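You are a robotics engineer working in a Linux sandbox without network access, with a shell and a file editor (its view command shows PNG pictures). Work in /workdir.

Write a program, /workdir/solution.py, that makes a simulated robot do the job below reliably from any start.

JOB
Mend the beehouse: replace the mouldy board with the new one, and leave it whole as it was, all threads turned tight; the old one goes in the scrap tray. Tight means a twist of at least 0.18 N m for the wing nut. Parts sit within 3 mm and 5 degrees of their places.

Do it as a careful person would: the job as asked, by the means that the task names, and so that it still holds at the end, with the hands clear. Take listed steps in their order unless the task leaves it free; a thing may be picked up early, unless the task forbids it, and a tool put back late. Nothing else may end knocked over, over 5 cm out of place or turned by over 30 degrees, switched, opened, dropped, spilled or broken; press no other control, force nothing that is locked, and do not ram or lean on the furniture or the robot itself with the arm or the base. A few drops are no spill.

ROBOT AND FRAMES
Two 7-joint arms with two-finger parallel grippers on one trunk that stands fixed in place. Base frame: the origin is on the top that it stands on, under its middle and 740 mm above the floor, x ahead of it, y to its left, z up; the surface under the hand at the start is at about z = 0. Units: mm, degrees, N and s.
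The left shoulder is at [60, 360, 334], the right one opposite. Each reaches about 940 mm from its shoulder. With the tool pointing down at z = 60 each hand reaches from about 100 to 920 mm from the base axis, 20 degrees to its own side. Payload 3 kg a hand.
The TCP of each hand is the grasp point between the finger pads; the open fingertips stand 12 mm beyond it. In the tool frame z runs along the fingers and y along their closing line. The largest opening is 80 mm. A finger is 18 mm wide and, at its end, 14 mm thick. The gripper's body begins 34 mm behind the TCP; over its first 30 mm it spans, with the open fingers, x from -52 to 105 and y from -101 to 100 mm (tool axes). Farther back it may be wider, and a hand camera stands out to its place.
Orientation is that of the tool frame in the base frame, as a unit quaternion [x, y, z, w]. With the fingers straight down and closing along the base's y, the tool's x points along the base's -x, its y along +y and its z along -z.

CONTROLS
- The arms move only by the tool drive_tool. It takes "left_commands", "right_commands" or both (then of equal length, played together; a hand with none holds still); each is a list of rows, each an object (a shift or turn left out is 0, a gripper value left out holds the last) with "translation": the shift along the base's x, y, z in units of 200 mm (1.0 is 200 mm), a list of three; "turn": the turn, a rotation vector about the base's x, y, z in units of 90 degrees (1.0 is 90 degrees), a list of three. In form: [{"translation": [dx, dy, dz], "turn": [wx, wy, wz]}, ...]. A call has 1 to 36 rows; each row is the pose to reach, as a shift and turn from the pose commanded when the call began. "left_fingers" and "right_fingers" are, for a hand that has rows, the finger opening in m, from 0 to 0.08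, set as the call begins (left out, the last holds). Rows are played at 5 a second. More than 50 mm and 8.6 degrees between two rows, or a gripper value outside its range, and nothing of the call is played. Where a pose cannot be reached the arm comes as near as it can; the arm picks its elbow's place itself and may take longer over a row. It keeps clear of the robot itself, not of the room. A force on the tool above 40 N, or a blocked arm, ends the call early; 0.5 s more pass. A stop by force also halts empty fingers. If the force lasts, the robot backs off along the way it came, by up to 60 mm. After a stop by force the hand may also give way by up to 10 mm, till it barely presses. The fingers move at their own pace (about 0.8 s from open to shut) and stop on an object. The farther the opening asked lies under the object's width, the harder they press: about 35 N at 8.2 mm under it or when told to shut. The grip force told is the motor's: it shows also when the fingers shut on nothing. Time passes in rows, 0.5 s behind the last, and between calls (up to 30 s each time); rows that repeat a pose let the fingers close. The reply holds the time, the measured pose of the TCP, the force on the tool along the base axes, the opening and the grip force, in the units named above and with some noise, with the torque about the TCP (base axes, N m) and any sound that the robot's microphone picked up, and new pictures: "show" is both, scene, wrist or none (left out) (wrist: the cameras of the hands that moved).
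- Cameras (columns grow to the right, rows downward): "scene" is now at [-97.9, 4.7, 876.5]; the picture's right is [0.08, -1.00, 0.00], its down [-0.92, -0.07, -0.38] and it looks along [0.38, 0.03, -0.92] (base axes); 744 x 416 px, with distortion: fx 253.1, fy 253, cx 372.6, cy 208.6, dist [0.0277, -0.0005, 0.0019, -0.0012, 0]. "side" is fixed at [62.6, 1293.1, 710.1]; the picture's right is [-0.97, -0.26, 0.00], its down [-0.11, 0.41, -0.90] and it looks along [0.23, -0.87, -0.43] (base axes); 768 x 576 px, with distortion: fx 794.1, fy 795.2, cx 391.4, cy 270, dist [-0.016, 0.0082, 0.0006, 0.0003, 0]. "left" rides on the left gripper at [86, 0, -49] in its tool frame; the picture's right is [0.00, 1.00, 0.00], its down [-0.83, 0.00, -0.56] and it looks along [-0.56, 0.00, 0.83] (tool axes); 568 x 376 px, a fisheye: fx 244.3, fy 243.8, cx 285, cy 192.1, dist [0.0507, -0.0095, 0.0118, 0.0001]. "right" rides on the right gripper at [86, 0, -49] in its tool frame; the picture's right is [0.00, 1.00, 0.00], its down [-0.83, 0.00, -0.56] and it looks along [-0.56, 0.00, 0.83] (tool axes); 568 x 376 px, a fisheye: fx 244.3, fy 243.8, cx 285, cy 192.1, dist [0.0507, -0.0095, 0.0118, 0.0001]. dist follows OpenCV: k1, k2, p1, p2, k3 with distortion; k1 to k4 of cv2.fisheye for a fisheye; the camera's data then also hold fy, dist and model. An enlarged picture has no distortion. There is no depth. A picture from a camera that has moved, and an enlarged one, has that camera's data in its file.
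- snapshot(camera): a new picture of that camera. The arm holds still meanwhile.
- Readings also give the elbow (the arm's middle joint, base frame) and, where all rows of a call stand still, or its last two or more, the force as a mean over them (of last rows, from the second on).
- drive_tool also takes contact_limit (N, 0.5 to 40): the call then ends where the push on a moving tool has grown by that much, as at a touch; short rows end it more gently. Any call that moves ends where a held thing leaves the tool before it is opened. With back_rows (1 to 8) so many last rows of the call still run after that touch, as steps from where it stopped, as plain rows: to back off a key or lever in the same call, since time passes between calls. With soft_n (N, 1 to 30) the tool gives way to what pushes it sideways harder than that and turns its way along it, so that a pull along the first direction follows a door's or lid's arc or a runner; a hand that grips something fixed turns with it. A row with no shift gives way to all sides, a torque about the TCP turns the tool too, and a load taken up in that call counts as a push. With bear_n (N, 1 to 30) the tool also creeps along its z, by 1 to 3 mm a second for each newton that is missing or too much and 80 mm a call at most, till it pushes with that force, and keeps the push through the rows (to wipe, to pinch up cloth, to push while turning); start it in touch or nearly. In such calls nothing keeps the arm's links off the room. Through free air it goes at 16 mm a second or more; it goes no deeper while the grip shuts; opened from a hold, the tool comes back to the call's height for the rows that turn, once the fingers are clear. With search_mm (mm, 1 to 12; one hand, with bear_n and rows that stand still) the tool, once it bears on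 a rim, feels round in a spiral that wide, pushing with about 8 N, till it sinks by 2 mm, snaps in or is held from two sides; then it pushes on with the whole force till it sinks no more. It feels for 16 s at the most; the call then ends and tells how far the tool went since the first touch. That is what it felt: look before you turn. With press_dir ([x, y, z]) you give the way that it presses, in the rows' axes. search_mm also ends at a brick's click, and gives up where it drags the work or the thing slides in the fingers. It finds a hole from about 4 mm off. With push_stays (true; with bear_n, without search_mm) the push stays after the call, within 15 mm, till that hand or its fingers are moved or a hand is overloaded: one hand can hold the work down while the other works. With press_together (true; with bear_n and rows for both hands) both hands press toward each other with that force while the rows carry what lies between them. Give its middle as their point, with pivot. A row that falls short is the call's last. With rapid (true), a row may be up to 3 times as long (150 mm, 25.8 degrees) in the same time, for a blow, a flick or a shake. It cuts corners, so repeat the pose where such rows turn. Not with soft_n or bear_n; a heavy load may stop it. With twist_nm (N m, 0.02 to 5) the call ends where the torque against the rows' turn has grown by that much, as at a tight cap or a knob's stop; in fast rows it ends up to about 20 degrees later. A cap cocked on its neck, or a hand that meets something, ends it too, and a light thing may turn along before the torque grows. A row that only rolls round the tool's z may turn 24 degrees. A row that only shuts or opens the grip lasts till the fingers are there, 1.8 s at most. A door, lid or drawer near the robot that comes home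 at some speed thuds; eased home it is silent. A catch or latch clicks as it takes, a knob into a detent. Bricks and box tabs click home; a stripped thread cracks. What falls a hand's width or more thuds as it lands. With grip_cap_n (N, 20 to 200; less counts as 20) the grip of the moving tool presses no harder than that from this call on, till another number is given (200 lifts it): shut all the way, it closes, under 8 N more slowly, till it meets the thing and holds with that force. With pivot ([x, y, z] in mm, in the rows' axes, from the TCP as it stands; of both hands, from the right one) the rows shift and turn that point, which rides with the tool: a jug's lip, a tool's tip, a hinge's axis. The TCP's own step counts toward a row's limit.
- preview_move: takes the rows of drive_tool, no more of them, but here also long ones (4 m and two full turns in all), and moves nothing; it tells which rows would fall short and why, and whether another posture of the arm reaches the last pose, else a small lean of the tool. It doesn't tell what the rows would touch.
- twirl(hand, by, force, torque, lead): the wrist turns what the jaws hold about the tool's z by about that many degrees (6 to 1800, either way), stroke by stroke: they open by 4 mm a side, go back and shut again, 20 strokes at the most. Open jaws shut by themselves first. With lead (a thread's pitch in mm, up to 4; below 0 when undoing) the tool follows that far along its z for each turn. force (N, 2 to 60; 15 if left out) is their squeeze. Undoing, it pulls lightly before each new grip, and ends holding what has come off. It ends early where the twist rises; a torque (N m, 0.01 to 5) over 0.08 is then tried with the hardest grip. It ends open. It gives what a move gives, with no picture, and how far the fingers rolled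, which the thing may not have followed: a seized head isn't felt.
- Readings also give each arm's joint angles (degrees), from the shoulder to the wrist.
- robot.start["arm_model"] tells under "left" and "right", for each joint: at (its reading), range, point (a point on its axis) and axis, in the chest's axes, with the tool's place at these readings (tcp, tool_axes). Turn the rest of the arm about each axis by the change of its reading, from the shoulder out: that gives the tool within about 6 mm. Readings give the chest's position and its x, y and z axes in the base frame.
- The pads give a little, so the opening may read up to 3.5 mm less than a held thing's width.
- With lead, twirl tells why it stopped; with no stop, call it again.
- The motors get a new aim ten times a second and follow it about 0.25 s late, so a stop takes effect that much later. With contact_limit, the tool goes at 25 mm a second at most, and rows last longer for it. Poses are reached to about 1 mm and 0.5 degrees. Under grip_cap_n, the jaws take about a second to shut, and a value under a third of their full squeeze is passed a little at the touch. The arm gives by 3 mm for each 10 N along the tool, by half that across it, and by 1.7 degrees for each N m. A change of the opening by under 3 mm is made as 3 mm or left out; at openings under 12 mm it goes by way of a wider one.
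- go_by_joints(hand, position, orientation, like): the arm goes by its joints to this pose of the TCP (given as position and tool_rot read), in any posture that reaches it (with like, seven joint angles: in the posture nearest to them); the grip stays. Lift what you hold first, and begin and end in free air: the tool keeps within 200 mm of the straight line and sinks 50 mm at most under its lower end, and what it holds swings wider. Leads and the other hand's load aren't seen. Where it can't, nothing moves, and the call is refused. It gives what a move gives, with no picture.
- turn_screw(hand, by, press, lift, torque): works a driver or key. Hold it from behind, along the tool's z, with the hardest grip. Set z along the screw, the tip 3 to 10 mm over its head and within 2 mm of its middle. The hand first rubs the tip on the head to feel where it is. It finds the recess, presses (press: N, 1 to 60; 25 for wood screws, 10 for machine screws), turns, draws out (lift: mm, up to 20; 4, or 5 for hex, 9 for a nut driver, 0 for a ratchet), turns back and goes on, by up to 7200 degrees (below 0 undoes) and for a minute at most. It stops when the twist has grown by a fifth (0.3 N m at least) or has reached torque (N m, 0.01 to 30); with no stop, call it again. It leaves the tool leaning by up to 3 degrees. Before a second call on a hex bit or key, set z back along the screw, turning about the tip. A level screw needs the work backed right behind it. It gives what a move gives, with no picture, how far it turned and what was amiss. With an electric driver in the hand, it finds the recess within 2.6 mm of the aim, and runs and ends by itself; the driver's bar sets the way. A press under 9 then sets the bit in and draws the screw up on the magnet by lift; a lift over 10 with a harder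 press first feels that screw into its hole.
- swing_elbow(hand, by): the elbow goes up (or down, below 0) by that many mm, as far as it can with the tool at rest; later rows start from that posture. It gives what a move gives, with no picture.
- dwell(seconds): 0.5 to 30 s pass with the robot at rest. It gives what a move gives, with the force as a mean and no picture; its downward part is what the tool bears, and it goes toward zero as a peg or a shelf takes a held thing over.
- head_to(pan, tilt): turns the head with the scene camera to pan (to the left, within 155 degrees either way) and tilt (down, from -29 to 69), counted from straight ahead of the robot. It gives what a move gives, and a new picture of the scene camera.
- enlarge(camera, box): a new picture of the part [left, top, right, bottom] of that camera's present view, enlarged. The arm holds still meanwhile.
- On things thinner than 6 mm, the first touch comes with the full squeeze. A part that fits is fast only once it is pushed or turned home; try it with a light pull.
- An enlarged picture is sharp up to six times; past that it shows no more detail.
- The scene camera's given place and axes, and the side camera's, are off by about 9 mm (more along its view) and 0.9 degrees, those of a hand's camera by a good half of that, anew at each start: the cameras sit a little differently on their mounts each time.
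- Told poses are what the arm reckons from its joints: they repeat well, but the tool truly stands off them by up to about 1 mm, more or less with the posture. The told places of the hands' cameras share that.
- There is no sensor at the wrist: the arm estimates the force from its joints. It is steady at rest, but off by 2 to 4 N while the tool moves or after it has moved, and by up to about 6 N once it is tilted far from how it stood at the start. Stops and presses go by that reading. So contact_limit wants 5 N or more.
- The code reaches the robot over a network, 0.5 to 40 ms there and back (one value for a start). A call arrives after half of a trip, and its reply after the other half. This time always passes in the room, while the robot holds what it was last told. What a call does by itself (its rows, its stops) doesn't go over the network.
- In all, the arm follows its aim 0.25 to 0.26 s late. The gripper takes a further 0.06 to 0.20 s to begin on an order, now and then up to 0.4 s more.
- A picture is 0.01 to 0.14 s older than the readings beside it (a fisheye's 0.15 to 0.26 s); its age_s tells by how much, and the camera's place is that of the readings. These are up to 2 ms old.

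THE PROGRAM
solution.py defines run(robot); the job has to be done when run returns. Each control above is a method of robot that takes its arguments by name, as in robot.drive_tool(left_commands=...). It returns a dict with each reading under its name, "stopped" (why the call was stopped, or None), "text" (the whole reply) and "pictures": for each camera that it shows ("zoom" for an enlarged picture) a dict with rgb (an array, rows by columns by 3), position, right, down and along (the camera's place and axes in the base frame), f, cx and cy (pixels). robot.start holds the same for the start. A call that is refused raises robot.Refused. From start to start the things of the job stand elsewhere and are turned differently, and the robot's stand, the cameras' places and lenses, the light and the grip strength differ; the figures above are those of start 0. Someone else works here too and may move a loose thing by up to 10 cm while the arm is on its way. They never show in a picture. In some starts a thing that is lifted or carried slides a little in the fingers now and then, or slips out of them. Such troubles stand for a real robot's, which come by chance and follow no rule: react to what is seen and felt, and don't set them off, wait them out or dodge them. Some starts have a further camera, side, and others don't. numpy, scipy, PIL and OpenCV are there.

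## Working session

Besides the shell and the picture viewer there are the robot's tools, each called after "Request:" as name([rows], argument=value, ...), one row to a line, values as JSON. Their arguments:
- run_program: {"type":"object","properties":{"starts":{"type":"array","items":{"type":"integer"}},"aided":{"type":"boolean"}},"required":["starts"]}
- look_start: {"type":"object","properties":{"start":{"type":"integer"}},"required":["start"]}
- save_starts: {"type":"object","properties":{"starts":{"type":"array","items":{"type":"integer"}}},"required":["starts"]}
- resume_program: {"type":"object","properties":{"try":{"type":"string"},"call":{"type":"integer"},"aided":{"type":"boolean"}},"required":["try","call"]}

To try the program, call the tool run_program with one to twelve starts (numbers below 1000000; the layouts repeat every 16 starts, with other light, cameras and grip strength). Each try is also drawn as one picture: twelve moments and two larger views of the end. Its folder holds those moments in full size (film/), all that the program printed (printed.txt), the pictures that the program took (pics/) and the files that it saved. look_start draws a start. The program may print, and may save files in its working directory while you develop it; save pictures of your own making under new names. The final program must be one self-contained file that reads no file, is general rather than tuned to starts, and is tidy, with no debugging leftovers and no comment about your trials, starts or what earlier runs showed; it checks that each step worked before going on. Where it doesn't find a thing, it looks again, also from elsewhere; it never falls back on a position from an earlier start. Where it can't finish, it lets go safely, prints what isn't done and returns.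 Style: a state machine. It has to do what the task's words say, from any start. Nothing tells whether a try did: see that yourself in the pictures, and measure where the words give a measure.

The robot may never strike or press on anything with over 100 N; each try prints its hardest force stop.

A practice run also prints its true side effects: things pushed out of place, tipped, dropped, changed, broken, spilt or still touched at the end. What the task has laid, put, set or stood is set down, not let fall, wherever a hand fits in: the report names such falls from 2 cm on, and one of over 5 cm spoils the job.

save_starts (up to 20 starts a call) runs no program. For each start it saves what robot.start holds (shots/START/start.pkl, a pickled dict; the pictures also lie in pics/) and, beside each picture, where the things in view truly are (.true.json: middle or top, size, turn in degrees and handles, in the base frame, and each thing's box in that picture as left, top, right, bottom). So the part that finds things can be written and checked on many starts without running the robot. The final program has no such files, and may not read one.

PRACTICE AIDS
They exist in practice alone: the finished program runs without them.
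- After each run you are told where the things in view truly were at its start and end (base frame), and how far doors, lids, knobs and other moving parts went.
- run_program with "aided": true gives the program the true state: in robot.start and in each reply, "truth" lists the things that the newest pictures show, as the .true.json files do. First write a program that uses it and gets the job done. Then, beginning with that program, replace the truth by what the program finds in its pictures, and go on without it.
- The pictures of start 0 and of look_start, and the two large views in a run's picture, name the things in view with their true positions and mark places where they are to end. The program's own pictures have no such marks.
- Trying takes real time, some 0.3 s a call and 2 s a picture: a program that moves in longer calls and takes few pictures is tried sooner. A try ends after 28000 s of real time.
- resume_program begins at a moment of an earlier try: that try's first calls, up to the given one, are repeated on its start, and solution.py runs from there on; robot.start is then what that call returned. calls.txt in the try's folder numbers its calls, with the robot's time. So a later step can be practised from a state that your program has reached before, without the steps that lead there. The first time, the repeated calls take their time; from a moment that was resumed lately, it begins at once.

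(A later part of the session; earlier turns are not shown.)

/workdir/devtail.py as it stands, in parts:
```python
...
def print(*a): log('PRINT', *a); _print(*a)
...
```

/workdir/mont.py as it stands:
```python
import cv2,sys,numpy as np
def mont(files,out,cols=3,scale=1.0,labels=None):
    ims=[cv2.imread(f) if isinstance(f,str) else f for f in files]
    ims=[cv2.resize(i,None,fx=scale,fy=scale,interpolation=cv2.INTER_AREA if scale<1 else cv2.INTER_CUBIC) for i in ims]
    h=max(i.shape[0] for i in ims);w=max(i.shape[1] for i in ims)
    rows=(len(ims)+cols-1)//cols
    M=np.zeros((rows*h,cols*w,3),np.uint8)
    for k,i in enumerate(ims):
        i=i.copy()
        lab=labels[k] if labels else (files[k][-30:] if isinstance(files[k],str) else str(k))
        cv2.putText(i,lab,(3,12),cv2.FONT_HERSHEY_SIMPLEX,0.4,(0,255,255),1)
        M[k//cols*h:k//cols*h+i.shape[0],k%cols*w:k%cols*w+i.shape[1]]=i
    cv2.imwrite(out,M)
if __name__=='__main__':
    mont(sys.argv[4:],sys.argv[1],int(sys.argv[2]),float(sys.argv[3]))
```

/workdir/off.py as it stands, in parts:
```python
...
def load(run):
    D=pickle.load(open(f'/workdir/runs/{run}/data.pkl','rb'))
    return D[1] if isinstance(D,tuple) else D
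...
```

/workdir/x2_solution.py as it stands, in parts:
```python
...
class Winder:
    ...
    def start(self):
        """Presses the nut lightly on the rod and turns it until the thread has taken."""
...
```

```bash
cd /workdir && cat src/g_nuts.py src/h_job.py devtail.py
```

```text
# ---------------------------------------------------------------- wing nuts

PITCH, TIGHT = 1.0, .18


class Winder:
    """Turns a wing nut on its rod in strokes of the right wrist. The pads hold its hub, and the wings lie between them."""

    def __init__(self, hands, nut):
        self.arm, self.bench, self.nut = hands.right, hands.bench, nut
        hands.seize(self.arm, nut)

    @property
    def height(self):
        return self.nut.offset[2, 3]

    def roll(self, angle, rise, gap):
        arm, count = self.arm, int(np.ceil(abs(angle) / 23))
        rows = [raised(arm.aim @ flat(yaw=-angle * share), rise * share) for share in np.arange(1, count + 1) / count]
        arm.play([arm.aim] * (gap is not None) + rows + rows[-1:] * (count == 1), gap)

    def turn(self, angle):
        """One stroke by up to this angle, anticlockwise above 0; with a new grip first if the wrist needs it."""
        way, grip_anew = np.sign(angle), None
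        if 92 - way * self.arm.roll(self.arm.aim) < min(abs(angle), 30):
            self.roll(-180 * way, 0, HOLDS[NUT][1])
            grip_anew = 0
        angle = way * min(abs(angle), 92 - way * self.arm.roll(self.arm.aim), 180)
        self.roll(angle, PITCH * angle / 360, grip_anew)
        self.nut.offset = raised(self.nut.offset @ flat(yaw=angle), PITCH * angle / 360)
        if abs(self.arm.gap - HOLDS[NUT][2]) > 4:
            raise Mishap(f'the fingers have lost the {self.nut.name}', self.nut)

    def turn_to(self, height):
        while abs(height - self.height) > .02:
            self.turn(360 * (height - self.height) / PITCH)

    def is_fast(self):
        """Whether the nut withstands a light pull."""
        arm = self.arm
        start, level = arm.aim, arm.pose[2, 3]
        arm.move(raised(start, 2.5), settle=1)
        fast = arm.pose[2, 3] - level < 1.4
        if fast:
            arm.move(start, settle=0)
        return fast

    def undo(self):
        self.turn_to(max(self.height, NUT_START - .5))
        while self.is_fast():
            if self.height > NUT_START + 3:
                raise Mishap(f'the {self.nut.name} does not come off')
            self.turn(180)

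    def start(self):
        """Presses the nut lightly on the rod and turns it until the thread has taken."""
        arm = self.arm
        for _ in range(3):
            arm.move(raised(arm.aim, -1), settle=0)
            self.turn_to(self.height - 1.5 * PITCH)
            arm.move(raised(arm.aim, 1), settle=0)
            if self.is_fast():
                return
            self.nut.offset = raised(self.nut.offset, 1.5 * PITCH)
            arm.move(raised(arm.aim, 1.5 * PITCH - 2.5), settle=0)
        raise Mishap(f'the thread of the {self.nut.name} does not take')

    def tighten(self):
        """Runs the nut down and turns it, in small steps, until it stands fast. Returns the twist that it then bears."""
        arm, house = self.arm, self.bench.house
        idle, twists, step, yaw = [], [], 12, None
        while self.height > NUT_SEAT + 1.05 * PITCH:
            self.turn(360 * (NUT_SEAT + PITCH - self.height) / PITCH)
            idle.append(arm.twist)
        while self.height > NUT_SEAT - 3 * PITCH:
            self.turn(-step)
            if step == 12 and len(twists) < 6:
                idle.append(arm.twist)
            twists.append(arm.twist - np.mean(idle))
            if step == 12 and len(twists) > 3 and np.mean(twists[-4:]) > .1:
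                step = 5
                self.bench.track(arm.look(), house)
                yaw = heading(house.pose)
            if twists[-1] > .3:
                twist = np.mean([self.turn(-.5) or arm.twist for _ in range(5)]) - np.mean(idle)
                self.bench.track(arm.look(), house)
                if twist > .36 or yaw is not None and wrap(yaw - heading(house.pose)) > 3:
                    self.nut.offset = at_height(self.nut.offset, NUT_SEAT)
                    return twist
        raise Mishap(f'the {self.nut.name} does not get tight')
# ---------------------------------------------------------------- the job


class Job:
    """The state machine. Each state does one step, checks it, and returns the next state."""

    PATIENCE = 14

    def __init__(self, robot):
        self.bench = Bench()
        self.hands = Hands(robot, self.bench)
        self.origin = self.mouldy = None
        self.aside, self.tight = [], []
        self.state, self.mishaps = self.survey, 0

    def run(self):
        while self.state:
            try:
                self.state = self.state()
            except Mishap as mishap:
                print('Mishap:', mishap)
                self.mishaps += 1
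                if self.mishaps > self.PATIENCE:
                    return self.give_up()
                self.state = partial(self.recover, mishap, self.state)

    def survey(self):
        bench = self.bench
        view = self.hands.find(bench.house)
        for thing in (bench.leaflet, bench.tray, bench.new):
            if not bench.spot(view, thing):
                self.hands.find(thing)
        bench.note_bare(view)
        self.hands.view_house()
        self.origin = bench.house.pose
        return self.fetch

    def fetch(self):
        """Plans where the parts will lie, and brings the new board to the right hand if it can be gripped as yet."""
        hands, bench = self.hands, self.bench
        parts = [bench.roof, bench.boards[-1], bench.boards[-2], *bench.nuts]
        if not hands.plan_grip(hands.right, bench.new)[1]:
            hands.reserve([bench.new] + parts)
            hands.pass_on(bench.new)
        hands.reserve(parts)
        return self.unscrew

    def unscrew(self):
        hands = self.hands
        nut = next((nut for nut in self.bench.nuts if nut.carrier is self.bench.house), None)
        if not nut:
            return self.unstack
        Winder(hands, nut).undo()
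        hands.lift(hands.right, nut)
        hands.park(hands.right)
        return self.unscrew

    def unstack(self):
        hands, part = self.hands, self.bench.top()
        if part is self.bench.house:
            print('No board is mouldy.')
            return self.restack
        if part.shape is BOARD and not part.colours and self.bench.examine(hands.view_house(), part):
            self.mouldy = part
        if part not in self.aside:
            self.aside.append(part)
        if part is self.mouldy:
            self.aside[-1], self.bench.new.home = self.bench.new, part.home
            return self.scrap
        hands.take(hands.right, part)
        hands.park(hands.right)
        return self.unstack

    def scrap(self):
        hands, bench = self.hands, self.bench
        if self.mouldy.carrier is not bench.tray:
            hands.take(hands.right, self.mouldy)
            yaws = sorted((0, 180), key=lambda yaw: abs(hands.right.roll(bench.tray.pose @ flat(yaw=yaw) @ inv(self.mouldy.offset))))
            hands.set_down(hands.right, [flat(z=TRAY_FLOOR, yaw=yaw) for yaw in yaws], bench.tray)
        if bench.top() is not bench.house:
            bench.examine(hands.view_house(), bench.top())
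        return self.restack

    def restack(self):
        part = next((part for part in reversed(self.aside) if part.carrier is not self.bench.house), None)
        if not part:
            return self.fasten
        self.mount(part)
        return self.restack

    def mount(self, part):
        hands = self.hands
        for _ in range(4):
            if hands.pass_on(part):
                break
            hands.drag(part)
        hands.take(hands.right, part)
        if not hands.thread():
            raise Mishap(f'the {part.name} does not go on the rods as it is held')

    def fasten(self):
        hands = self.hands
        nut = next((nut for nut in self.bench.nuts if nut not in self.tight), None)
        if not nut:
            return self.square
        if nut.carrier is not self.bench.house:
            self.mount(nut)
        winder = Winder(hands, nut)
        if winder.height > NUT_START - PITCH:
            winder.start()
        twist = winder.tighten()
        hands.let_go(hands.right, nut, HOVER)
        print(f'The {nut.name} bears {twist:.2f} N m.')
        if twist < TIGHT:
            raise Mishap(f'the house turns before the {nut.name} is tight')
        self.tight.append(nut)
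        return self.fasten

    def square(self):
        """Slides the house back by its ridge, if the work has shifted it."""
        hands, house = self.hands, self.bench.house
        for _ in range(3):
            hands.view_house()
            if close(house.pose, self.origin, 2, 2):
                break
            hands.seize(hands.right, self.bench.roof)
            hands.right.move(self.origin @ inv(house.pose) @ hands.right.aim, pace=2, turn=2)
            house.set(self.origin)
            hands.let_go(hands.right, self.bench.roof, CRUISE - hands.right.aim[2, 3])
        return self.inspect

    def inspect(self):
        if self.mouldy:
            self.hands.find(self.mouldy)
            if self.mouldy.carrier is not self.bench.tray:
                return self.scrap
        self.hands.travel(self.hands.right, self.hands.right.rest)
        print('Done.')

    def recover(self, mishap, state):
        """Frees the hands, finds again what was lost, and goes back to the state that failed."""
        hands, bench = self.hands, self.bench
        for arm in (hands.right, hands.left):
            part = arm.held
            if part and abs(arm.gap - HOLDS[part.shape][2]) > 4:
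                arm.held, mishap.lost = None, part
                part.set(flat(*part.pose[:2, 3], 0, heading(part.pose)))
            if arm.aim[2, 3] < CRUISE:
                arm.move(arm.in_reach(at_height(arm.aim, CRUISE)), gap=None if arm.held or arm.gap < 2 else min(arm.gap + 33, 80), pace=15)
            if arm.held:
                hands.check_hold(arm)
                hands.park(arm)
        if mishap.lost:
            hands.find(mishap.lost)
        return state

    def give_up(self):
        print('Not done.')


def run(robot):
    Job(robot).run()


# ================================================================ development harness (not part of the final program)
import pickle, traceback, time as _time, sys as _sys, types as _types
np.set_printoptions(precision=1, suppress=True, linewidth=200)
_LOG = open('log.txt', 'w', buffering=1)
_print = print
def log(*a): _print(*a, file=_LOG)
def print(*a): log('PRINT', *a); _print(*a)
_KEYS = ('t:', 'left_', 'right_', 'chest', 'head', 'stop')
_f = lambda v, n=1: ' '.join(f'{x:.{n}f}' for x in v)
_P = lambda p: f'[{_f(p[:3, 3])} {heading(p):.1f}]'
_S = dict(calls=0, views=[], truth={}, job=None)

class Proxy:
    def __init__(s, robot): s._r = robot; s.start = robot.start; s.Refused = robot.Refused
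    def __getattr__(s, name):
        if name.startswith('_'): raise AttributeError(name)
        def call(**kw):
            o = getattr(s._r, name)(**kw); _S['calls'] += 1
            for t in o.get('truth') or []: _S['truth'][t['name'] + (str(round(t['centre'][0] / 40)) if 0 else '')] = t
            _S['last'] = o.get('truth') or _S.get('last')
            if name == 'preview_move' and 'fall short' in o['text']: log('   preview', o['text'][:330].replace('\n', ' '))
            if name == 'drive_tool':
                side = 'left' if 'left_commands' in kw else 'right'
                g = lambda k: o[f'{side}_{k}']
                extra = ' / '.join(l for l in o['text'].split('\n') if not l.startswith(_KEYS) and 'joints allow' not in l)
                log(f"#{_S['calls']} {o['t']} {side[0]} n{len(kw[side + '_commands'])} [{_f(g('position'))}] {heading(frame(turn=Rotation.from_quat(g('tool_rot')).as_rotvec(degrees=True))):.0f} F[{_f(g('contact_force'), 0)}] T{g('torque')[2]:.2f} g{g('finger_gap')} j[{_f(g('joint angles'), 0)}]", (o['stopped'] or '').replace('stopped in ', '').replace(' hand): the force on the tool', '')[:50], extra[:200])
            return o
        return call

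def _true(thing):
    key = {'beehouse': 'slate', 'roof': 'nest roof', 'board 4': 'mouldy', 'board 5': 'green', 'board 6': 'orange', 'board 3': 'red'}.get(thing.name, 'wing' if 'nut' in thing.name else thing.name)
    c = [t for t in _S.get('last') or [] if t['name'].startswith(key)]
    if not c or thing.offset is None: return ''
    t = min(c, key=lambda t: norm(np.array(t.get('centre', t.get('top')))[:2] - thing.pose[:2, 3]))
    mid = carry(thing.pose, (0, 0, thing.shape.height / 2)); e = mid - t.get('centre', t.get('top'))
    return f"err[{_f(e)} {wrap(heading(thing.pose) - t['yaw'] - (0 if 'nut' in thing.name else 90), 360 if thing.shape is BOARD else 180):.1f}] tilt{t.get('tilt')}"

def _wrap(owner, name, after=None, before=None):
    f = owner[name] if isinstance(owner, dict) else getattr(owner, name)
    def g(*a, **k):
        if before: before(*a, **k)
        r = f(*a, **k)
        if after: after(r, *a, **k)
        return r
    g.__name__ = name
    if isinstance(owner, dict): owner[name] = g
    else: setattr(owner, name, g)

def _view(v, arm, box=None):
    _S['views'].append(dict(tag=str(_S['calls']), side=arm.side, pic=v.picture, p=v.tool[:3, 3], gap=v.gap, mount=arm.mount, truth=_S.get('last'), call=_S['calls'],
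                            world=[(t.name, t.pose) for t in _S['job'].bench.things()]))
    log(f"   look {len(_S['views']) - 1} #{_S['calls']}")
_G = globals()
_wrap(Arm, 'look', _view)
_wrap(_G, 'align', lambda r, *a: _S.__setitem__('share', r[1]))
_wrap(_G, 'seek', lambda r, *a: log('   seek', r[0] is not None and _P(r[0]), round(float(r[1]), 2)))
_wrap(_G, 'closed_end', lambda r, *a: log('   end', round(float(r), 2)))
_wrap(_G, 'mount_from_fingers', lambda r, *a: log('   mount', r[0][:3, 3] - CAMERA[:3, 3], round(r[1], 2)))
_wrap(_G, 'fit_in_hand', lambda r, v, sh, p, reach: log('   fit', (inv(p) @ r[0])[:3, 3], turn_of(inv(p) @ r[0]), round(r[1], 2)))
_wrap(Bench, 'track', lambda r, b, v, t, *a: log('   track', t.name, r, round(_S['share'], 2), _P(t.pose), _true(t)))
_wrap(Bench, 'on_rod', lambda r, b, v, p: log('   rod', (r - p)[:2, 3], round(_S['share'], 2)))
_wrap(Bench, 'examine', lambda r, b, v, t: log('   examine', t.name, r, np.round(t.colours, 2).tolist()))
_wrap(Hands, 'check_hold', lambda r, h, arm: log('   hold', arm.held.name, arm.held.offset[:3, 3], _true(arm.held)))
_wrap(Hands, 'reserve', lambda r, h, p: log('   reserved', *[t.name + _P(p) for t, p in h.bench.reserved.items()]))
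_wrap(Hands, 'lower', lambda r, *a: log('   lower', round(r, 1)))
_wrap(Winder, 'is_fast', lambda r, w: log('   fast', r, round(w.height, 2)))
for _n in ('find', 'seize', 'set_down', 'thread', 'drag', 'view_house'):
    _wrap(Hands, _n, before=lambda h, *a, _n=_n, **k: log('>', _n, *[getattr(x, 'name', None) or getattr(x, 'side', '') for x in a]))

class _Pick(pickle.Pickler):
    def persistent_id(s, o):
        if isinstance(o, Proxy): return 'robot'
        for k in ('BOARD', 'ROOF', 'NUT', 'FOOT', 'TRAY', 'LEAFLET', 'TRUNK', 'Job', 'Bench', 'Hands', 'Arm', 'Thing', 'Mishap'):
            if o is _G[k]: return k
def _load(path, robot):
    class U(pickle.Unpickler):
        def persistent_load(s, k): return robot if k == 'robot' else _G[k]
    return U(open(path, 'rb')).load()
def _state(job, *a, _n=None):
    log(f"== {_n} at call {_S['calls']}")
    try: _Pick(open(f"job_{_S['calls']}.pkl", 'wb')).dump(job)
    except Exception as e: log('no pickle', e)
for _n in ('survey', 'fetch', 'unscrew', 'unstack', 'scrap', 'restack', 'fasten', 'square', 'inspect', 'recover'):
    _wrap(Job, _n, before=partial(_state, _n=_n))

def run(robot):
    robot = Proxy(robot)
    try:
        job = _load(RESUME, robot) if RESUME else Job(robot)
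        if RESUME: _S['calls'] = int(RESUME.split('_')[-1][:-4])
        _S['job'] = job
        Job.PATIENCE = LIMIT
        if STOP: setattr(Job, STOP, lambda self: None)
        job.run()
    except Exception:
        log(traceback.format_exc()); _print(traceback.format_exc()[-600:])
    finally:
        pickle.dump(_S['views'], open('data.pkl', 'wb')); _print('\n' * 3)
```

```bash
cd /workdir && cat x1.py; cat t16.py; cat t18.py; cat t22.py; ls runs; nproc
```

```text
def run(robot):
    J = Job(robot); h = J.hands; R, L = h.right, h.left
    L.move(L.rest); R.move(grip(260, 0, 400)); R.move(grip(260, 60, 300))
    res = {}
    def test(tag):
        o = robot.dwell(seconds=.5); log(tag, o['left_joint angles'], o['left_elbow'], o['right_joint angles'])
        for yaw in (0, 90, 180, -45):
            log(' yaw', yaw)
            for x in (340, 280, 220, 160, 110):
                s = ''
                for y in (140, 195, 250, 305, 360, 415):
                    if x < 200 and y > 260 or x > 260 and y < 240: s += '   .  '; continue
                    g = grip(x, y, 20, yaw)
                    t = robot.preview_move(**R.commands(R.path(at_height(g, 200), g, pace=60, turn=15)))['text']
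                    res[tag, yaw, x, y] = t
                    s += '  ok  ' if 'fall short' not in t else ' ' + ('A' if 'other arm' in t else 'B' if 'body' in t else 'R') + ('+' if 'another posture' in t else '-') + t.split('row ')[1].split(',')[0].split(' ')[0].rjust(2) + ' '
                log('  ', x, s)
    test('A')
    for tag, yaw, r, like in (('B', 90, 560, [90, 10, 0, 80, 0, 90, 0]), ('C', 55, 560, [55, 10, 0, 80, 0, 90, 0]), ('D', 125, 560, [125, 10, 0, 80, 0, 90, 0])):
        p = flat(60, 360, 0, yaw) @ grip(r, 0, 520)
        try:
            o = robot.go_by_joints(hand='left', position=p[:3, 3].tolist(), orientation=Rotation.from_matrix(p[:3, :3]).as_quat().tolist(), like=like)
            robot.snapshot(camera='scene')
        except Exception as e:
            log(tag, 'refused', e); continue
        test(tag)
    pickle.dump(res, open('res.pkl', 'wb'))
from off import *
LF={0:(600,98,-88),1:(583,154,-90),2:(577,0,-88),3:(604,224,-91),4:(572,89,-79),5:(570,48,-84),6:(504,89,-89),7:(577,78,-85),8:(555,70,-84),9:(528,94,-74),10:(611,217,-102),11:(596,206,-94),12:(585,155,-74),13:(589,198,-92),14:(549,165,-85),15:(571,181,-101)}
LY={0:((208,-84,-75),(267,373,-178),(285,170)),1:((295,-125,-122),(359,345,76),(235,170)),2:((204,-145,-94),(319,343,-78),(285,120)),3:((278,-190,-58),(279,360,136),(285,120)),4:((211,-167,-107),(218,496,-48),(285,120)),5:((257,-72,-75),(354,325,56),(285,170)),6:((329,-289,-81),(298,359,52),(285,120)),7:((318,-216,-74),(271,435,126),(285,170)),8:((229,-183,-113),(409,387,143),(235,170)),9:((383,-301,-52),(104,195,92),(235,70)),10:((334,-250,-119),(228,275,131),(285,120)),11:((309,-180,-67),(357,373,-75),(285,220)),12:((198,-141,-80),(267,589,-16),(285,220)),13:((339,-151,-99),(331,385,-166),(235,120)),14:((230,-160,-105),(289,402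,-61),(285,220)),15:((437,-149,-104),(299,446,1),(285,120))}
class R:
    def __init__(s,n): s.start=pickle.load(open(f'shots/{n}/start.pkl','rb'))
    def preview_move(s,**k): return {'text':''}
def setup(n):
    J=Job(R(n)); b,h=J.bench,J.hands; t,w,H=LY[n]; F=lambda p:flat(p[0],p[1],0,p[2]+90)
    b.tray.set(F(t)); b.new.set(F(w)); b.house.set(flat(*H)); b.leaflet.set(F(LF[n])); b.bare[:]=True
    for a in(h.left,h.right): a.aim=a.pose=a.rest; a.mount=CAMERA
    return J,b,h
P=lambda p:f'({p[0,3]:.0f},{p[1,3]:.0f},{heading(p):.0f},{np.degrees(np.arccos(np.clip(abs(p[2,2]),0,1))):.0f})'
def park(h,b,arm,part,goal):
    arm.held=part; arm.aim=arm.pose=goal; part.set(part.pose,arm); arm.gap=HOLDS[part.shape][2]; arm.aim=arm.pose=arm.in_reach(at_height(goal,215))
    out=[]
    def sd(arm,places,c=None):
        g,rows=h.plan(arm,(p@inv(part.offset) for p in places),arm.gap); out.append(g)
    h.set_down=sd; h.park(arm); g=out[0]
    if g is None: arm.held=None; part.offset=None; return 'NONE'
    part.set(g@part.offset); arm.held=None; arm.aim=arm.pose=arm.rest; return P(part.pose)
if __name__=='__main__':
  for n in range(16):
    t=time.time(); J,b,h=setup(n); s=f'{n}: '
    g,rows=h.plan_grip(h.right,b.new)
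    if rows: s+='direct '+P(g)
    else:
        for arm in(h.left,h.right):
            g,rows=h.plan_grip(arm,b.new,True)
            if rows: s+=f'{arm.side} {P(g)} -> '+park(h,b,arm,b.new,g); break
        else:
            h.draw=lambda arm,part,goal,rows,shift:(part.set(frame(shift)@part.pose),f'drag {arm.side} {P(goal)} {shift}')[1]
            try: s+=h.drag(b.new)
            except Mishap as e: s+=str(e)
    for part in b.nuts+[b.roof,b.boards[5],b.boards[4]]:
        if part.shape is NUT: part.offset=part.offset@flat(yaw=90)
        g,rows=h.plan_grip(h.right,part)
        s+=' '+(park(h,b,h.right,part,g) if rows else 'NOGRIP')
    m=b.boards[3]; g,rows=h.plan_grip(h.right,m); arm=h.right
    if rows:
        arm.held=m; arm.aim=arm.pose=g; m.set(m.pose,arm); arm.aim=arm.pose=at_height(g,200); arm.gap=57.4
        yaws=sorted((0,180),key=lambda yaw:abs(arm.roll(b.tray.pose@flat(yaw=yaw)@inv(m.offset))))
        g,rows=h.plan(arm,(arm.in_reach(b.tray.pose@flat(z=4,yaw=y)@inv(m.offset)) for y in yaws),arm.gap,[b.tray]); s+=' tray '+(P(g) if rows else 'NONE')
    else: s+=' NOGRIP mouldy'
    print(s,round(time.time()-t,1))
from off import *
def show(run,idx,box=(170,150,400,376),scale=3,names=None):
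    D=load(run); d=D[idx]; v=mk(d,d['mount'] if d['mount'] is not None else CAMERA)
    sh=lambda n:NUT if 'nut' in n else ROOF if n=='roof' else FOOT if n=='beehouse' else TRAY if 'tray' in n else BOARD if 'board' in n else None
    im=cv2.resize(v.picture['rgb'][...,::-1].copy(),None,fx=scale,fy=scale,interpolation=cv2.INTER_CUBIC)
    for n,p in d['world']:
        if names and any(k in n for k in names): im=draw(v,carried(p,sh(n).edges(carry(inv(p),v.eye))),scale,im)
    return im[box[1]*scale:box[3]*scale,box[0]*scale:box[2]*scale]
if __name__=='__main__':
    ims=[]
    for s in (1,9,11,13):
        D=load(f'015_start{s}'); ims.append([show(f'015_start{s}',i,(215,170,355,300),3) for i in (-3,-2,-1)])
    cv2.imwrite('v/a.png',np.vstack([np.hstack(c) for c in zip(*ims)]))
import sys,re
for r in sys.argv[1:]:
    L=open(f'/workdir/runs/{r}/log.txt').read().split('== fasten')[1:]
    for part in L[:2]:
        print('\n'+r); acc=0; last=None; out=[]
        for l in part.split('\n'):
            m=re.match(r'#(\d+) (\S+) r n(\d+) \[(\S+) (\S+) (\S+)\] (\S+) F\[(.*?)\] T(\S+) g(\S+)',l)
            if m:
                yaw=float(m[7]); g=float(m[10]); d=0 if last is None else (last-yaw+90)%360-90; last=yaw
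                if g<20 and float(m[6])<172: acc+=d; out.append(f'{acc:.0f}:{m[9]}' + (f'/z{m[6]}/{m[8].split()[2]}' if int(m[3])>3 else ''))
                elif g>20: out.append('|')
            elif 'track beehouse' in l: out.append('H'+l.split()[7].rstrip(']'))
            elif any(k in l for k in ('fast','lower','rod ','PRINT')): out.append('<'+l.strip()+'>')
        print(' '.join(out))
002_start0
003_start0
004_start0
005_start0
006_start12
006_start2
006_start6
006_start7
007_start0
008_start11
008_start13
008_start14
008_start4
008_start5
008_start9
009_start1
009_start13
009_start2
009_start5
010_start1
010_start11
010_start13
010_start5
011_start11
012_start11
013_start0
013_start12
013_start4
013_start9
014_start9
015_start1
015_start11
015_start13
015_start9
016_start1
016_start11
016_start13
016_start9
017_start9
018_start9
019_start1
019_start11
019_start15
019_start6
019_start9
2
```

```bash
cd /workdir && tail -30 runs/019_start1/log.txt | cut -c1-330; echo; tail -25 runs/019_start9/log.txt | cut -c1-330; python t22.py 019_start11 019_start6 019_start15
```

```text
#32 61.1 r n9 [189.5 169.4 165.5] -147 F[-2 -1 0] T0.00 g14.2 j[25 22 52 127 -26 42 -119]  
#33 63.7 r n9 [189.7 169.8 165.4] 33 F[-0 1 2] T-0.01 g46.1 j[52 15 24 128 -9 39 50]  
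#34 66.4 r n9 [189.7 169.2 166.1] -147 F[-2 0 0] T0.04 g14.2 j[24 22 52 127 -26 42 -119]  
#35 69.2 r n9 [190.7 169.7 165.8] 33 F[-1 1 0] T-0.05 g46.1 j[52 15 24 128 -10 39 50]  
#36 71.9 r n9 [189.3 169.4 166.3] -146 F[-6 0 1] T-0.14 g14.2 j[25 22 51 127 -25 42 -120]  
#37 74.5 r n9 [190.0 169.7 166.1] 33 F[-1 2 1] T0.01 g46.1 j[52 15 24 128 -9 39 50]  
#38 77.4 r n9 [189.5 169.3 166.6] -146 F[-3 0 1] T-0.09 g14.2 j[24 22 52 127 -26 42 -120]  
#39 80.2 r n9 [190.2 169.8 166.8] 33 F[-0 0 -0] T-0.03 g46.1 j[52 15 24 128 -9 39 50]  
#40 82.9 r n9 [189.4 169.1 167.2] -147 F[-2 0 2] T0.16 g14.2 j[25 21 51 127 -25 42 -120]  
#41 85.6 r n9 [190.1 169.9 167.2] 33 F[-1 0 1] T0.00 g46.1 j[52 15 24 128 -9 39 50]  
#42 88.5 r n9 [189.6 168.8 167.8] -146 F[-4 0 1] T0.02 g14.2 j[26 21 50 127 -24 42 -121]  
#43 91.2 r n9 [190.4 169.8 167.7] 33 F[-1 0 -0] T-0.04 g46.1 j[53 14 24 128 -9 39 49]  
#44 94.0 r n9 [189.4 169.0 168.5] -146 F[-3 1 3] T-0.02 g14.2 j[25 21 51 127 -25 42 -120]  
#45 96.7 r n9 [190.4 169.2 168.3] 33 F[0 1 0] T0.08 g46.1 j[52 14 24 128 -9 39 50]  
#46 98.5 r n4 [190.0 169.6 168.5] 90 F[1 3 1] T-0.20 g14.2 j[44 16 32 128 -13 40 -5]  
#47 99.4 r n2 [190.0 169.6 168.5] 90 F[1 4 -5] T-0.19 g14.2 j[44 16 32 128 -13 40 -4]  
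#48 100.2 r n1 [190.0 169.6 168.5] 90 F[1 2 1] T-0.21 g14.2 j[44 16 32 128 -13 40 -4]  
   fast True 154.0
#49 101.9 r n6 [189.7 169.2 168.4] -146 F[-5 -2 2] T-0.05 g14.2 j[26 21 50 127 -24 42 -121]  
#50 102.8 r n2 [190.0 168.8 171.5] -147 F[-0 0 1] T-0.01 g14.2 j[26 20 51 127 -24 42 -121]  
   fast False 154.34
#51 104.2 r n6 [190.5 169.6 192.8] -147 F[1 1 1] T0.02 g14.2 j[24 17 53 127 -20 44 -123]  right hand out of reach, approached as far as the arm can: row 4 (row 4: the arm would meet the other arm; short by 7.0 mm and 0.0 degrees)
PRINT Mishap: the right hand was left short of its aim
== recover at call 51
#52 104.9 r n5 [190.4 169.5 192.7] -147 F[1 1 1] T0.02 g14.2 j[24 17 53 127 -20 44 -123]  right hand out of reach, approached as far as the arm can: row 1 (row 1: the arm would meet the other arm; short by 12.0 mm and 0.0 degrees)
PRINT Mishap: the right hand was left short of its aim
== recover at call 52
#53 105.7 r n5 [190.5 169.6 192.7] -147 F[1 1 1] T0.02 g14.2 j[24 17 53 127 -20 44 -123]  right hand out of reach, approached as far as the arm can: row 1 (row 1: the arm would meet the other arm; short by 12.0 mm and 0.0 degrees)
PRINT Mishap: the right hand was left short of its aim
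PRINT Not done.

#187 342.9 r n5 [156.1 210.9 28.3] 122 F[1 -0 3] T0.25 g0.0 j[33 51 47 114 -58 42 -6] row 5 (right changed by as much as was asked; the  
#188 350.7 r n36 [235.4 234.0 28.1] 122 F[-3 1 4] T-0.04 g0.0 j[30 54 46 106 -55 45 -16]  
#189 355.0 r n19 [275.7 241.2 28.2] 122 F[-3 -3 9] T0.06 g0.0 j[29 56 45 101 -53 47 -21]  
#190 356.8 r n6 [276.4 240.8 86.7] 122 F[1 0 0] T0.02 g0.0 j[25 51 51 104 -50 51 -23]  
> find new board
#192 359.3 r n9 [237.7 273.1 330.2] 74 F[0 2 1] T0.05 g79.6 j[37 37 53 79 -26 88 15]  
   look 35 #193
   end -1.89
   track new board True 0.76 [215.2 227.3 0.0 -0.2] err[9.2 -0.7 0.0 179.8] tilt0
> seize right new board 
#196 363.2 r n12 [203.1 227.4 58.6] -0 F[0 -0 1] T0.12 g68.5 j[46 39 30 113 -32 37 98]  
   look 36 #197
   end -1.44
   track new board True 0.7 [206.0 227.2 0.0 179.6] err[0.0 -0.8 0.0 -0.4] tilt0
   preview right hand would fall short: row 4, 10, 11, 12, 13, 14, 15, 16, 17, 18, 19, 20, 21, 22, 23, 24, 25, 26, 27, 28, 29, 30, 31, 32 (row 4: the arm would meet the other arm; short by 7.0 mm and 0.0 degrees; another posture of the arm reaches the last pose)
   preview right hand would fall short: row 4, 9, 10, 11, 12, 13, 14, 15, 16, 17, 18, 19, 20, 21, 22, 23, 24, 25, 26, 27, 28, 29, 30, 31, 32, 33 (row 4: the arm would meet the other arm; short by 7.0 mm and 0.0 degrees; another posture of the arm reaches the last pose)
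   preview right hand would fall short: row 4, 5, 6, 7, 8, 9, 10, 11, 12, 13, 14, 15, 16, 17, 18, 19, 20, 21, 22, 23, 24 (row 4: the arm would meet the robot's body; short by 1.0 mm and 10.0 degrees; another posture of the arm reaches the last pose)
PRINT Mishap: the right hand cannot get at the new board
== recover at call 200
#201 367.5 r n15 [203.3 227.7 223.2] -0 F[-0 0 -0] T-0.01 g79.6 j[39 21 40 113 -18 52 89]  right hand out of reach, approached as far as the arm can: row 13 (row 13: the arm would meet the other arm; short by 7.0 mm and 0.0 degrees)
PRINT Mishap: the right hand was left short of its aim
== recover at call 201
#202 368.4 r n4 [203.2 227.8 223.0] -0 F[-0 0 -0] T0.00 g79.6 j[39 21 40 113 -18 52 89]  right hand out of reach, approached as far as the arm can: row 2 (row 2: the arm would meet the other arm; short by 7.0 mm and 0.0 degrees)
PRINT Mishap: the right hand was left short of its aim
PRINT Not done.

019_start11
| | | 0:-0.10 0:-0.14/z59.2/1 H0.2 <rod [-0.8 -0.9] 0.95> 0:-0.09/z167.7/0 <lower -0.8> | | | | 0:-0.08 0:-0.08 154:-0.12/z168.1/3 | 334:-0.19/z166.7/-0 | 514:-0.13/z166.4/0 | 540:-0.09 540:-0.11 540:-0.05 540:-0.07 <fast True 153.0> 694:-0.18/z166.3/-4 | 873:-0.04/z166.4/-1 | 1053:-0.17/z165.5/1 | 1234:-0.14/z165.1/0 | 1415:-0.20/z165.2/0 | 1596:-0.23/z164.5/-0 | 1777:-0.18/z163.9/1 | 1958:-0.13/z163.1/-2 | 1984:-0.13 1996:-0.15 2008:-0.17 2020:-0.15 2032:-0.14 2044:-0.21 2056:-0.15 2068:-0.10 2080:-0.10 2092:-0.08 2104:-0.11 2116:-0.08 2128:-0.09 | 2140:-0.09 2152:-0.06 2164:-0.08 2176:-0.06 2188:0.03 H-0.1 2193:0.10 2198:0.04 2203:-0.01 2208:0.13 2213:0.16 2213:0.15 2214:0.00 2214:0.05 2215:0.05 2215:0.07 H0.2 2220:0.18 2220:0.14 2221:0.13 2222:0.10 2222:0.13 2223:0.19 H-0.0 2228:0.08 2233:0.03 2238:0.08 2243:0.07 2248:0.16 2248:0.20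 2249:0.21 2249:0.18 2250:0.14 2250:0.16 H-0.2 2255:0.23 2255:0.23 2256:0.15 2257:0.19 2257:0.15 2258:0.09 H-0.2 2263:0.02 2268:0.04 2273:-0.07 2278:-0.16 2283:-0.14 2288:0.04 2293:0.03 2297:-0.01 2303:0.05 2307:0.15 2308:0.15 2308:0.20 2309:0.11 2310:0.13 2310:0.10 H-0.3 2315:0.11 | 2320:0.15 2321:0.17 2321:0.16 2321:0.19 2322:0.14 2323:0.15 H-0.4 2327:0.17 2328:0.13 2329:0.19 2329:0.16 2330:0.11 2330:0.14 H-0.5 2335:0.16 2336:0.20 2336:0.18 2336:0.18 2337:0.11 2338:0.19 H-0.5 2342:0.12 2348:0.17 2348:0.19 2348:0.08 2349:0.10 2350:0.15 2350:0.10 H-0.6 2354:0.84 2354:0.86 2355:0.88 2356:0.70 2356:0.66 2356:0.70 H-2.9 | <PRINT The near wing nut bears 0.92 N m.>

019_start11
| | | 0:-0.07 0:-0.10/z59.3/-0 H-2.9 <rod [0.8 1. ] 0.95> 0:-0.11/z167.0/0 <lower -1.4> | | | | 0:-0.16 0:-0.16 159:-0.20/z167.8/4 | 340:-0.10/z166.6/0 | 521:-0.19/z166.0/2 | 543:-0.30 543:-0.32 543:-0.27 543:-0.27 <fast True 153.0> 702:-0.05/z165.3/-4 | 882:-0.19/z166.3/0 | 1063:-0.20/z166.1/-0 | 1244:-0.14/z165.1/0 | 1425:-0.14/z164.8/-1 | 1605:-0.22/z163.7/-1 | 1785:-0.21/z163.7/-0 | 1966:-0.10/z162.9/1 | 1988:-0.13 2000:-0.04 2012:-0.21 2024:-0.21 2035:-0.17 2048:-0.13 2060:-0.15 2072:-0.17 2083:-0.17 2095:-0.25 2108:-0.20 2120:-0.20 2132:-0.23 2143:-0.14 | 2156:-0.12 2168:-0.15 2180:-0.30 2192:-0.21 2204:-0.22 2215:-0.20 2228:-0.17 2239:-0.18 2251:-0.17 2263:-0.18 2275:-0.11 2287:-0.04 2299:-0.08 2312:-0.18 2324:-0.15 | 2336:0.00 2348:-0.10 2360:0.07 H-3.3 2365:0.04 2370:-0.04 2375:0.03 2380:0.04 2385:0.12 2390:-0.06 2395:0.02 2400:0.07 2405:0.07 2410:0.16 2411:0.06 2411:0.13 2412:0.10 2412:-0.04 2412:0.11 H-3.3 2417:0.18 2418:0.08 2418:0.07 2419:0.16 2419:0.09 2420:0.02 H-3.5 2425:0.19 2425:0.11 2426:0.01 2426:0.25 2427:0.25 2427:0.26 H-3.7 2432:0.16 2433:0.25 2433:0.30 2434:0.42 2434:0.32 2435:0.42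 H-3.8 | <PRINT The far wing nut bears 0.49 N m.>

019_start6
| | | 0:0.04 0:0.04/z58.1/-1 H0.4 <rod [ 0.4 -1.3] 0.92> 0:0.26/z167.3/2 <lower -1.2> | | | | 0:0.11 0:0.14 157:-0.04/z168.4/4 | 338:0.17/z166.9/1 | 519:0.26/z166.5/0 | 543:0.14 543:0.09 543:0.19 543:0.13 <fast True 153.0> 700:0.14/z165.9/-2 | 880:0.13/z165.9/0 | 1061:0.06/z165.4/1 | 1242:0.19/z165.1/0 | 1423:0.24/z164.5/0 | 1604:0.05/z163.9/2 | 1785:0.03/z163.2/2 | 1966:-0.06/z163.1/1 | 1990:0.14 2002:0.27 2014:0.06 2026:0.05 2038:0.02 2050:0.12 2062:0.11 2073:0.11 2085:0.14 2097:0.07 2110:0.15 2121:0.07 2133:0.04 2145:0.11 | 2158:0.13 2170:0.13 2182:0.05 2194:0.15 2205:0.10 2218:0.24 2229:0.15 2242:0.28 2253:0.19 H0.1 2259:0.22 2263:0.24 2268:0.33 2273:0.22 2278:0.38 2283:0.39 2288:0.44 2289:0.38 2290:0.38 2290:0.31 2290:0.35 2291:0.34 H-0.4 2296:0.31 2301:0.42 2301:0.32 2302:0.33 2302:0.25 2303:0.25 2303:0.21 H-0.5 2308:0.29 2313:0.39 2318:0.32 2323:0.22 | 2327:0.33 2332:0.33 2337:0.48 2338:0.44 2338:0.44 2339:0.46 2339:0.38 2340:0.37 H-0.4 2345:0.29 2350:0.41 2350:0.39 2351:0.40 2351:0.44 2352:0.41 2352:0.28 H-0.4 2357:0.55 2357:0.65 2358:0.67 2358:0.83 2358:0.84 2359:0.91 H-0.6 | <PRINT The near wing nut bears 0.68 N m.>

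019_start6
| | | 0:0.14 0:0.01/z58.9/-0 H-0.5 <rod [-2.6  0. ] 0.68> 0:0.06/z167.1/3 <lower -1.2> | | | | 0:0.21 0:0.21 167:0.07/z167.8/4 | 348:0.13/z166.4/0 | 529:0.11/z166.3/1 | 543:0.03 543:0.04 543:0.05 543:0.08 <fast True 153.0> 710:0.11/z165.7/-3 | 890:0.13/z166.1/2 | 1071:0.06/z165.6/0 | 1251:0.12/z165.1/2 | 1432:0.09/z165.0/-0 | 1613:0.12/z163.9/1 | 1794:0.03/z163.6/-0 | 1975:0.11/z163.3/0 | 1988:0.09 2000:0.09 2012:0.06 2024:0.12 2036:0.00 2048:0.04 2060:0.06 2071:0.04 2083:0.13 2096:0.12 2108:0.08 2119:0.10 2132:0.08 2143:0.11 2155:0.10 | 2168:0.22 2180:0.09 2191:0.02 2204:0.02 2216:0.12 2228:-0.08 2239:0.13 2252:0.02 2263:0.08 2276:0.26 2287:0.14 2300:0.08 2311:0.11 2323:0.24 2335:0.42 H-0.5 | 2335:0.29 2335:0.22 2336:0.26 2336:0.20 2337:0.19 H-0.6 2342:0.33 2347:0.26 2352:0.35 2356:0.31 2362:0.41 2362:0.35 2363:0.35 2363:0.39 2364:0.40 2364:0.33 H-0.5 2369:0.23 2374:0.32 2379:0.35 2384:0.27 2389:0.50 2390:0.51 2390:0.32 2391:0.40 2391:0.48 2392:0.39 H-0.5 2397:0.23 2401:0.48 2402:0.54 2403:0.41 2403:0.56 2404:0.48 2404:0.41 H-0.5 | <PRINT The far wing nut bears 0.40 N m.>

019_start15
| | | 0:-0.11 0:-0.14/z58.8/0 H-0.4 <rod [-0.   0.2] 0.92> 0:-0.01/z167.3/3 <lower -1.2> | | | | -1:0.07 -1:0.07 157:-0.15/z167.6/3 | 338:-0.25/z166.9/1 | 519:-0.23/z166.4/2 | 543:0.03 543:0.02 543:0.05 543:0.02 <fast True 153.0> 700:0.04/z165.7/0 | 881:-0.09/z166.1/1 | 1062:0.03/z166.2/3 | 1243:-0.08/z165.4/1 | 1423:0.00/z164.8/1 | 1604:-0.12/z164.1/1 | 1785:0.06/z164.1/2 | 1966:-0.09/z163.2/1 | 1988:-0.25 2001:0.05 2013:0.15 2025:0.00 2036:-0.05 2049:-0.06 2061:-0.11 2072:-0.06 2085:-0.07 2096:-0.20 2108:-0.24 2121:-0.09 2132:-0.01 2144:-0.16 | 2157:-0.11 2169:-0.21 2180:-0.15 2192:-0.10 2204:-0.11 2217:-0.01 2228:0.10 2240:0.01 2252:-0.13 2264:-0.20 2276:0.00 2288:0.04 2300:0.04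 2312:0.13 2324:0.23 H-0.4 | 2329:0.32 2330:0.31 2330:0.33 2330:0.22 2331:0.23 2331:0.31 H-0.1 2337:0.35 2337:0.33 2337:0.34 2338:0.29 2339:0.38 2339:0.27 H-0.1 2344:0.34 2344:0.34 2345:0.32 2345:0.36 2346:0.34 2347:0.34 H-0.1 | <PRINT The near wing nut bears 0.37 N m.>

019_start15
| | | 0:0.08 0:0.00/z58.5/2 H-0.1 <rod [2.5 0.3] 0.89> 0:-0.08/z171.1/-0 0:-0.09 <lower -1.4> | | | | 0:0.03 0:0.03 165:-0.03/z168.3/6 | 346:-0.04/z166.8/1 | 527:-0.07/z166.3/0 | 542:-0.15 542:-0.13 542:-0.12 542:-0.14 <fast True 153.0> 708:-0.17/z166.2/-2 | 887:0.14/z167.4/5 | 1068:0.03/z165.8/1 | 1249:0.15/z165.4/2 | 1429:-0.03/z164.9/3 | 1610:-0.04/z163.9/1 | 1791:-0.10/z164.0/-1 | 1972:-0.05/z163.1/2 | 1985:-0.15 1996:-0.03 2008:-0.02 2021:-0.13 2032:-0.20 2045:-0.06 2057:-0.19 2069:0.01 2081:-0.08 2093:-0.17 2105:-0.11 2117:-0.01 2128:-0.08 2141:-0.04 2152:-0.04 | 2165:-0.09 2177:0.04 2188:-0.15 2201:-0.09 2213:0.11 2224:0.36 H-0.5 2225:0.33 2226:0.28 2226:0.26 2226:0.25 2227:0.23 H-0.4 2232:-0.02 2237:-0.04 2242:-0.15 2247:-0.15 2252:-0.09 2257:-0.10 2262:-0.17 2267:0.07 2272:0.06 2277:0.06 2282:-0.04 2287:0.04 2292:0.02 2297:0.01 2302:0.15 2307:0.08 2312:-0.02 2317:0.06 2322:0.07 2327:0.05 2332:0.25 | 2336:0.04 2342:0.16 2347:0.11 2352:0.15 2356:-0.06 2362:0.28 2362:0.35 2363:0.26 2363:0.27 2364:0.25 2364:0.23 H-0.8 2369:0.29 2369:0.26 2370:0.28 2371:0.37 2371:0.35 2372:0.22 H-0.9 2377:0.33 2377:0.13 2378:0.23 2378:0.22 2378:0.12 2379:0.26 H-1.0 2384:0.15 2389:-0.03 2394:0.29 2395:0.29 2395:0.25 2396:0.37 2396:0.24 2396:0.31 H-0.8 2401:0.30 2402:0.24 2402:0.16 2403:0.19 2404:0.16 2404:0.33 H-0.6 2409:0.22 2414:0.19 2419:0.32 2419:0.30 2420:0.21 2420:0.34 2421:0.17 2421:0.25 H-0.9 2426:0.39 2427:0.48 2427:0.30 2428:0.27 2428:0.25 2429:0.24 H-1.1 2434:0.31 2434:0.24 2435:0.31 2435:0.38 2436:0.27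 2436:0.45 H-1.2 | <PRINT The far wing nut bears 0.38 N m.>
```

```bash
cd /workdir && cat off.py; cat runs/014_start9/log.txt | head -120 | cut -c1-200; python - <<'E'
import pickle
s=pickle.load(open('shots/0/start.pkl','rb'))
print(s['arm_model'])
E
```

```text
import glob,pickle,sys,time
for f in sorted(glob.glob('/workdir/src/[a-h]_*.py')): exec(compile(open(f).read(),f,'exec'))
from mont import mont
np.set_printoptions(precision=2,suppress=True,linewidth=190)
def load(run):
    D=pickle.load(open(f'/workdir/runs/{run}/data.pkl','rb'))
    return D[1] if isinstance(D,tuple) else D
def mk(d,mount=CAMERA): return View(d['pic'],d['p'],d['gap'],mount)
def draw(v,E,scale=1,im=None,col=(255,255,0),camera=None):
    if im is None: im=cv2.resize(v.picture['rgb'][...,::-1].copy(),None,fx=scale,fy=scale,interpolation=cv2.INTER_CUBIC)
    for u in v.pixels(E[:,:3],camera):
        if np.abs(u).max()<3000: cv2.circle(im,(int(((u[0]+.5)*scale-.5)*16),int(((u[1]+.5)*scale-.5)*16)),12,col,-1,cv2.LINE_AA,4)
    return im
def ortho(v,pose,hx,hy,res=.25,tick=10):
    g=grid(steps(hy,res)[::-1],steps(hx,res))[:,::-1]; n=len(steps(hy,res))
    uv=v.pixels(carry(pose,np.c_[g,0*g[:,0]])).reshape(n,-1,2).astype(np.float32)
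    im=cv2.remap(v.picture['rgb'][...,::-1].copy(),uv,None,cv2.INTER_CUBIC)
    im=(255*(im/255)**.7).astype(np.uint8)
    for x in np.arange(-(hx//tick)*tick,hx,tick):
        for y in np.arange(-(hy//tick)*tick,hy,tick):
            cv2.drawMarker(im,(round((x+hx)/res),round((hy-y)/res)),(255,255,0) if x and y else (0,0,255),cv2.MARKER_CROSS,3)
    return im
A [-12.9, -38.1, -21.9, 118.7, -13.4, 97.2, -32.0] [-77.8, 359.8, 629.9] [25.1, -15.2, 38.2, 136.8, 11.3, 55.8, 55.8]
 yaw 0
   340    .     .    ok    ok    ok   R- 7 
   280    .     .    ok    ok    ok   A- 8 
   220   ok    ok    ok   A- 6  A- 6  A- 6 
   160   ok    ok   A- 5    .     .     .  
   110  A+ 4  A- 4  A- 4    .     .     .  
 yaw 90
   340    .     .    ok    ok    ok   R- 7 
   280    .     .    ok    ok    ok   R-10 
   220   ok    ok   A+ 6  A- 6  A- 7  A- 6 
   160   ok    ok   A- 4    .     .     .  
   110   ok   A+ 4  A- 4    .     .     .  
 yaw 180
   340    .     .    ok    ok    ok   R-12 
   280    .     .    ok    ok    ok   R-15 
   220   ok    ok    ok    ok   A+12  A-11 
   160   ok   A+12  A-11    .     .     .  
   110  A+12  A-11  A-10    .     .     .  
 yaw -45
   340    .     .    ok    ok    ok   R- 7 
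   280    .     .    ok   A+ 6  A+ 7  A- 8 
   220   ok    ok   A- 4  A- 5  A- 5  A- 6 
   160   ok   B- 6  A- 4    .     .     .  
   110  B+ 5  A- 3  A- 3    .     .     .  
B [23.8, -53.2, -68.2, 85.5, -52.5, 110.2, 33.6] [-124.1, 525.0, 548.0] [25.1, -15.2, 38.2, 136.8, 11.3, 55.8, 55.8]
 yaw 0
   340    .     .    ok    ok    ok   R- 7 
   280    .     .    ok    ok    ok   A- 8 
   220   ok    ok    ok   A- 7  A- 6  A- 6 
   160   ok    ok   B- 7    .     .     .  
   110   ok   B- 6  A- 5    .     .     .  
 yaw 90
   340    .     .    ok    ok    ok   R- 7 
   280    .     .    ok    ok    ok   A- 8 
   220   ok    ok    ok   B- 9  A- 7  A- 6 
   160   ok    ok   A- 6    .     .     .  
   110   ok    ok   A- 5    .     .     .  
 yaw 180
   340    .     .    ok    ok    ok   R-12 
   280    .     .    ok    ok    ok   A-13 
   220   ok    ok    ok    ok    ok   A-12 
   160   ok    ok   B-14    .     .     .  
   110   ok   A-12  A-12    .     .     .  
 yaw -45
   340    .     .    ok    ok    ok   R- 7 
   280    .     .    ok    ok    ok   A- 8 
   220   ok    ok   B- 6  A- 6  A- 6  A- 6 
   160   ok   B- 6  A- 6    .     .     .  
   110  B+ 5  B- 6  A- 4    .     .     .  
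C [-2.6, 1.3, -53.2, 89.9, 1.2, 89.3, -0.8] [114.0, 428.9, 649.1] [25.1, -15.2, 38.2, 136.8, 11.3, 55.8, 55.8]
 yaw 0
   340    .     .    ok    ok    ok   R- 7 
   280    .     .    ok    ok    ok   A- 8 
   220   ok    ok    ok   A- 5  A- 6  A- 6 
   160   ok    ok   A- 5    .     .     .  
   110  A+ 4  A- 4  A- 4    .     .     .  
 yaw 90
   340    .     .    ok    ok    ok   R- 7 
   280    .     .    ok    ok    ok   A- 8 
   220   ok    ok   A+ 6  A- 6  A- 6  A- 6 
   160   ok    ok   A- 4    .     .     .  
   110   ok   A+ 5  A- 4    .     .     .  
 yaw 180
   340    .     .    ok    ok    ok   R-12 
   280    .     .    ok    ok    ok   A-13 
   220   ok    ok    ok    ok   A+12  A-11 
   160   ok   A+12  A-11    .     .     .  
   110  A+12  A-11  A-10    .     .     .  
 yaw -45
   340    .     .    ok    ok    ok   R- 7 
   280    .     .    ok   A+ 6  A+ 6  A- 7 
   220   ok    ok   A- 4  A- 5  A- 5  A- 6 
   160   ok   B- 6  A- 4    .     .     .  
   110  B+ 5  A- 4  A- 3    .     .     .  
D refused it found no way there; nothing moved
{'left': {'at': [-25.86, -31.26, -2.32, 139.31, -1.21, 71.97, -27.53], 'range': [[-164.0, 164.0], [-99.0, 99.0], [-164.0, 164.0], [6.0, 174.0], [-164.0, 164.0], [-33.0, 179.0], [-209.0, 119.0]], 'point': [[60.0, 360.0, 0.0], [60.0, 360.0, 0.0], [-87.6, 288.5, 270.1], [-25.6, 322.2, 312.9], [320.2, 503.9, 272.3], [320.2, 503.9, 272.3], [398.3, 544.4, 165.3]], 'axis': [[0.0, 0.0, -1.0], [-0.4361, 0.8999, 0.0], [0.467, 0.2264, -0.8548], [-0.4669, 0.8841, -0.021], [-0.8437, -0.4382, 0.31], [-0.4612, 0.8873, -0.001], [0.0, 0.0011, 1.0]], 'slides': [False, False, False, False, False, False, False], 'tcp': [398.3, 544.2, 65.3], 'tool_axes': [[-1.0, 0.0012, 0.0], [0.0012, 1.0, -0.0011], [0.0, -0.0011, -1.0]]}, 'right': {'at': [39.35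, 4.87, 5.09, 98.73, -0.44, 76.45, 44.51], 'range': [[-164.0, 164.0], [-99.0, 99.0], [-164.0, 164.0], [6.0, 174.0], [-164.0, 164.0], [-33.0, 179.0], [-209.0, 119.0]], 'point': [[60.0, -360.0, 0.0], [60.0, -360.0, 0.0], [80.8, -343.0, 314.9], [139.4, -285.4, 307.9], [419.8, -10.5, 297.9], [419.8, -10.5, 297.9], [482.5, 51.2, 190.9]], 'axis': [[0.0, 0.0, 1.0], [-0.6341, 0.7733, 0.0], [0.0657, 0.0539, 0.9964], [-0.7, 0.7141, 0.0075], [0.693, 0.6817, -0.2348], [-0.7013, 0.7129, 0.0002], [-0.0004, -0.0002, -1.0]], 'slides': [False, False, False, False, False, False, False], 'tcp': [482.4, 51.2, 90.9], 'tool_axes': [[-1.0, -0.0004, 0.0004], [-0.0004, 1.0, -0.0002], [-0.0004, -0.0002, -1.0]]}}
```

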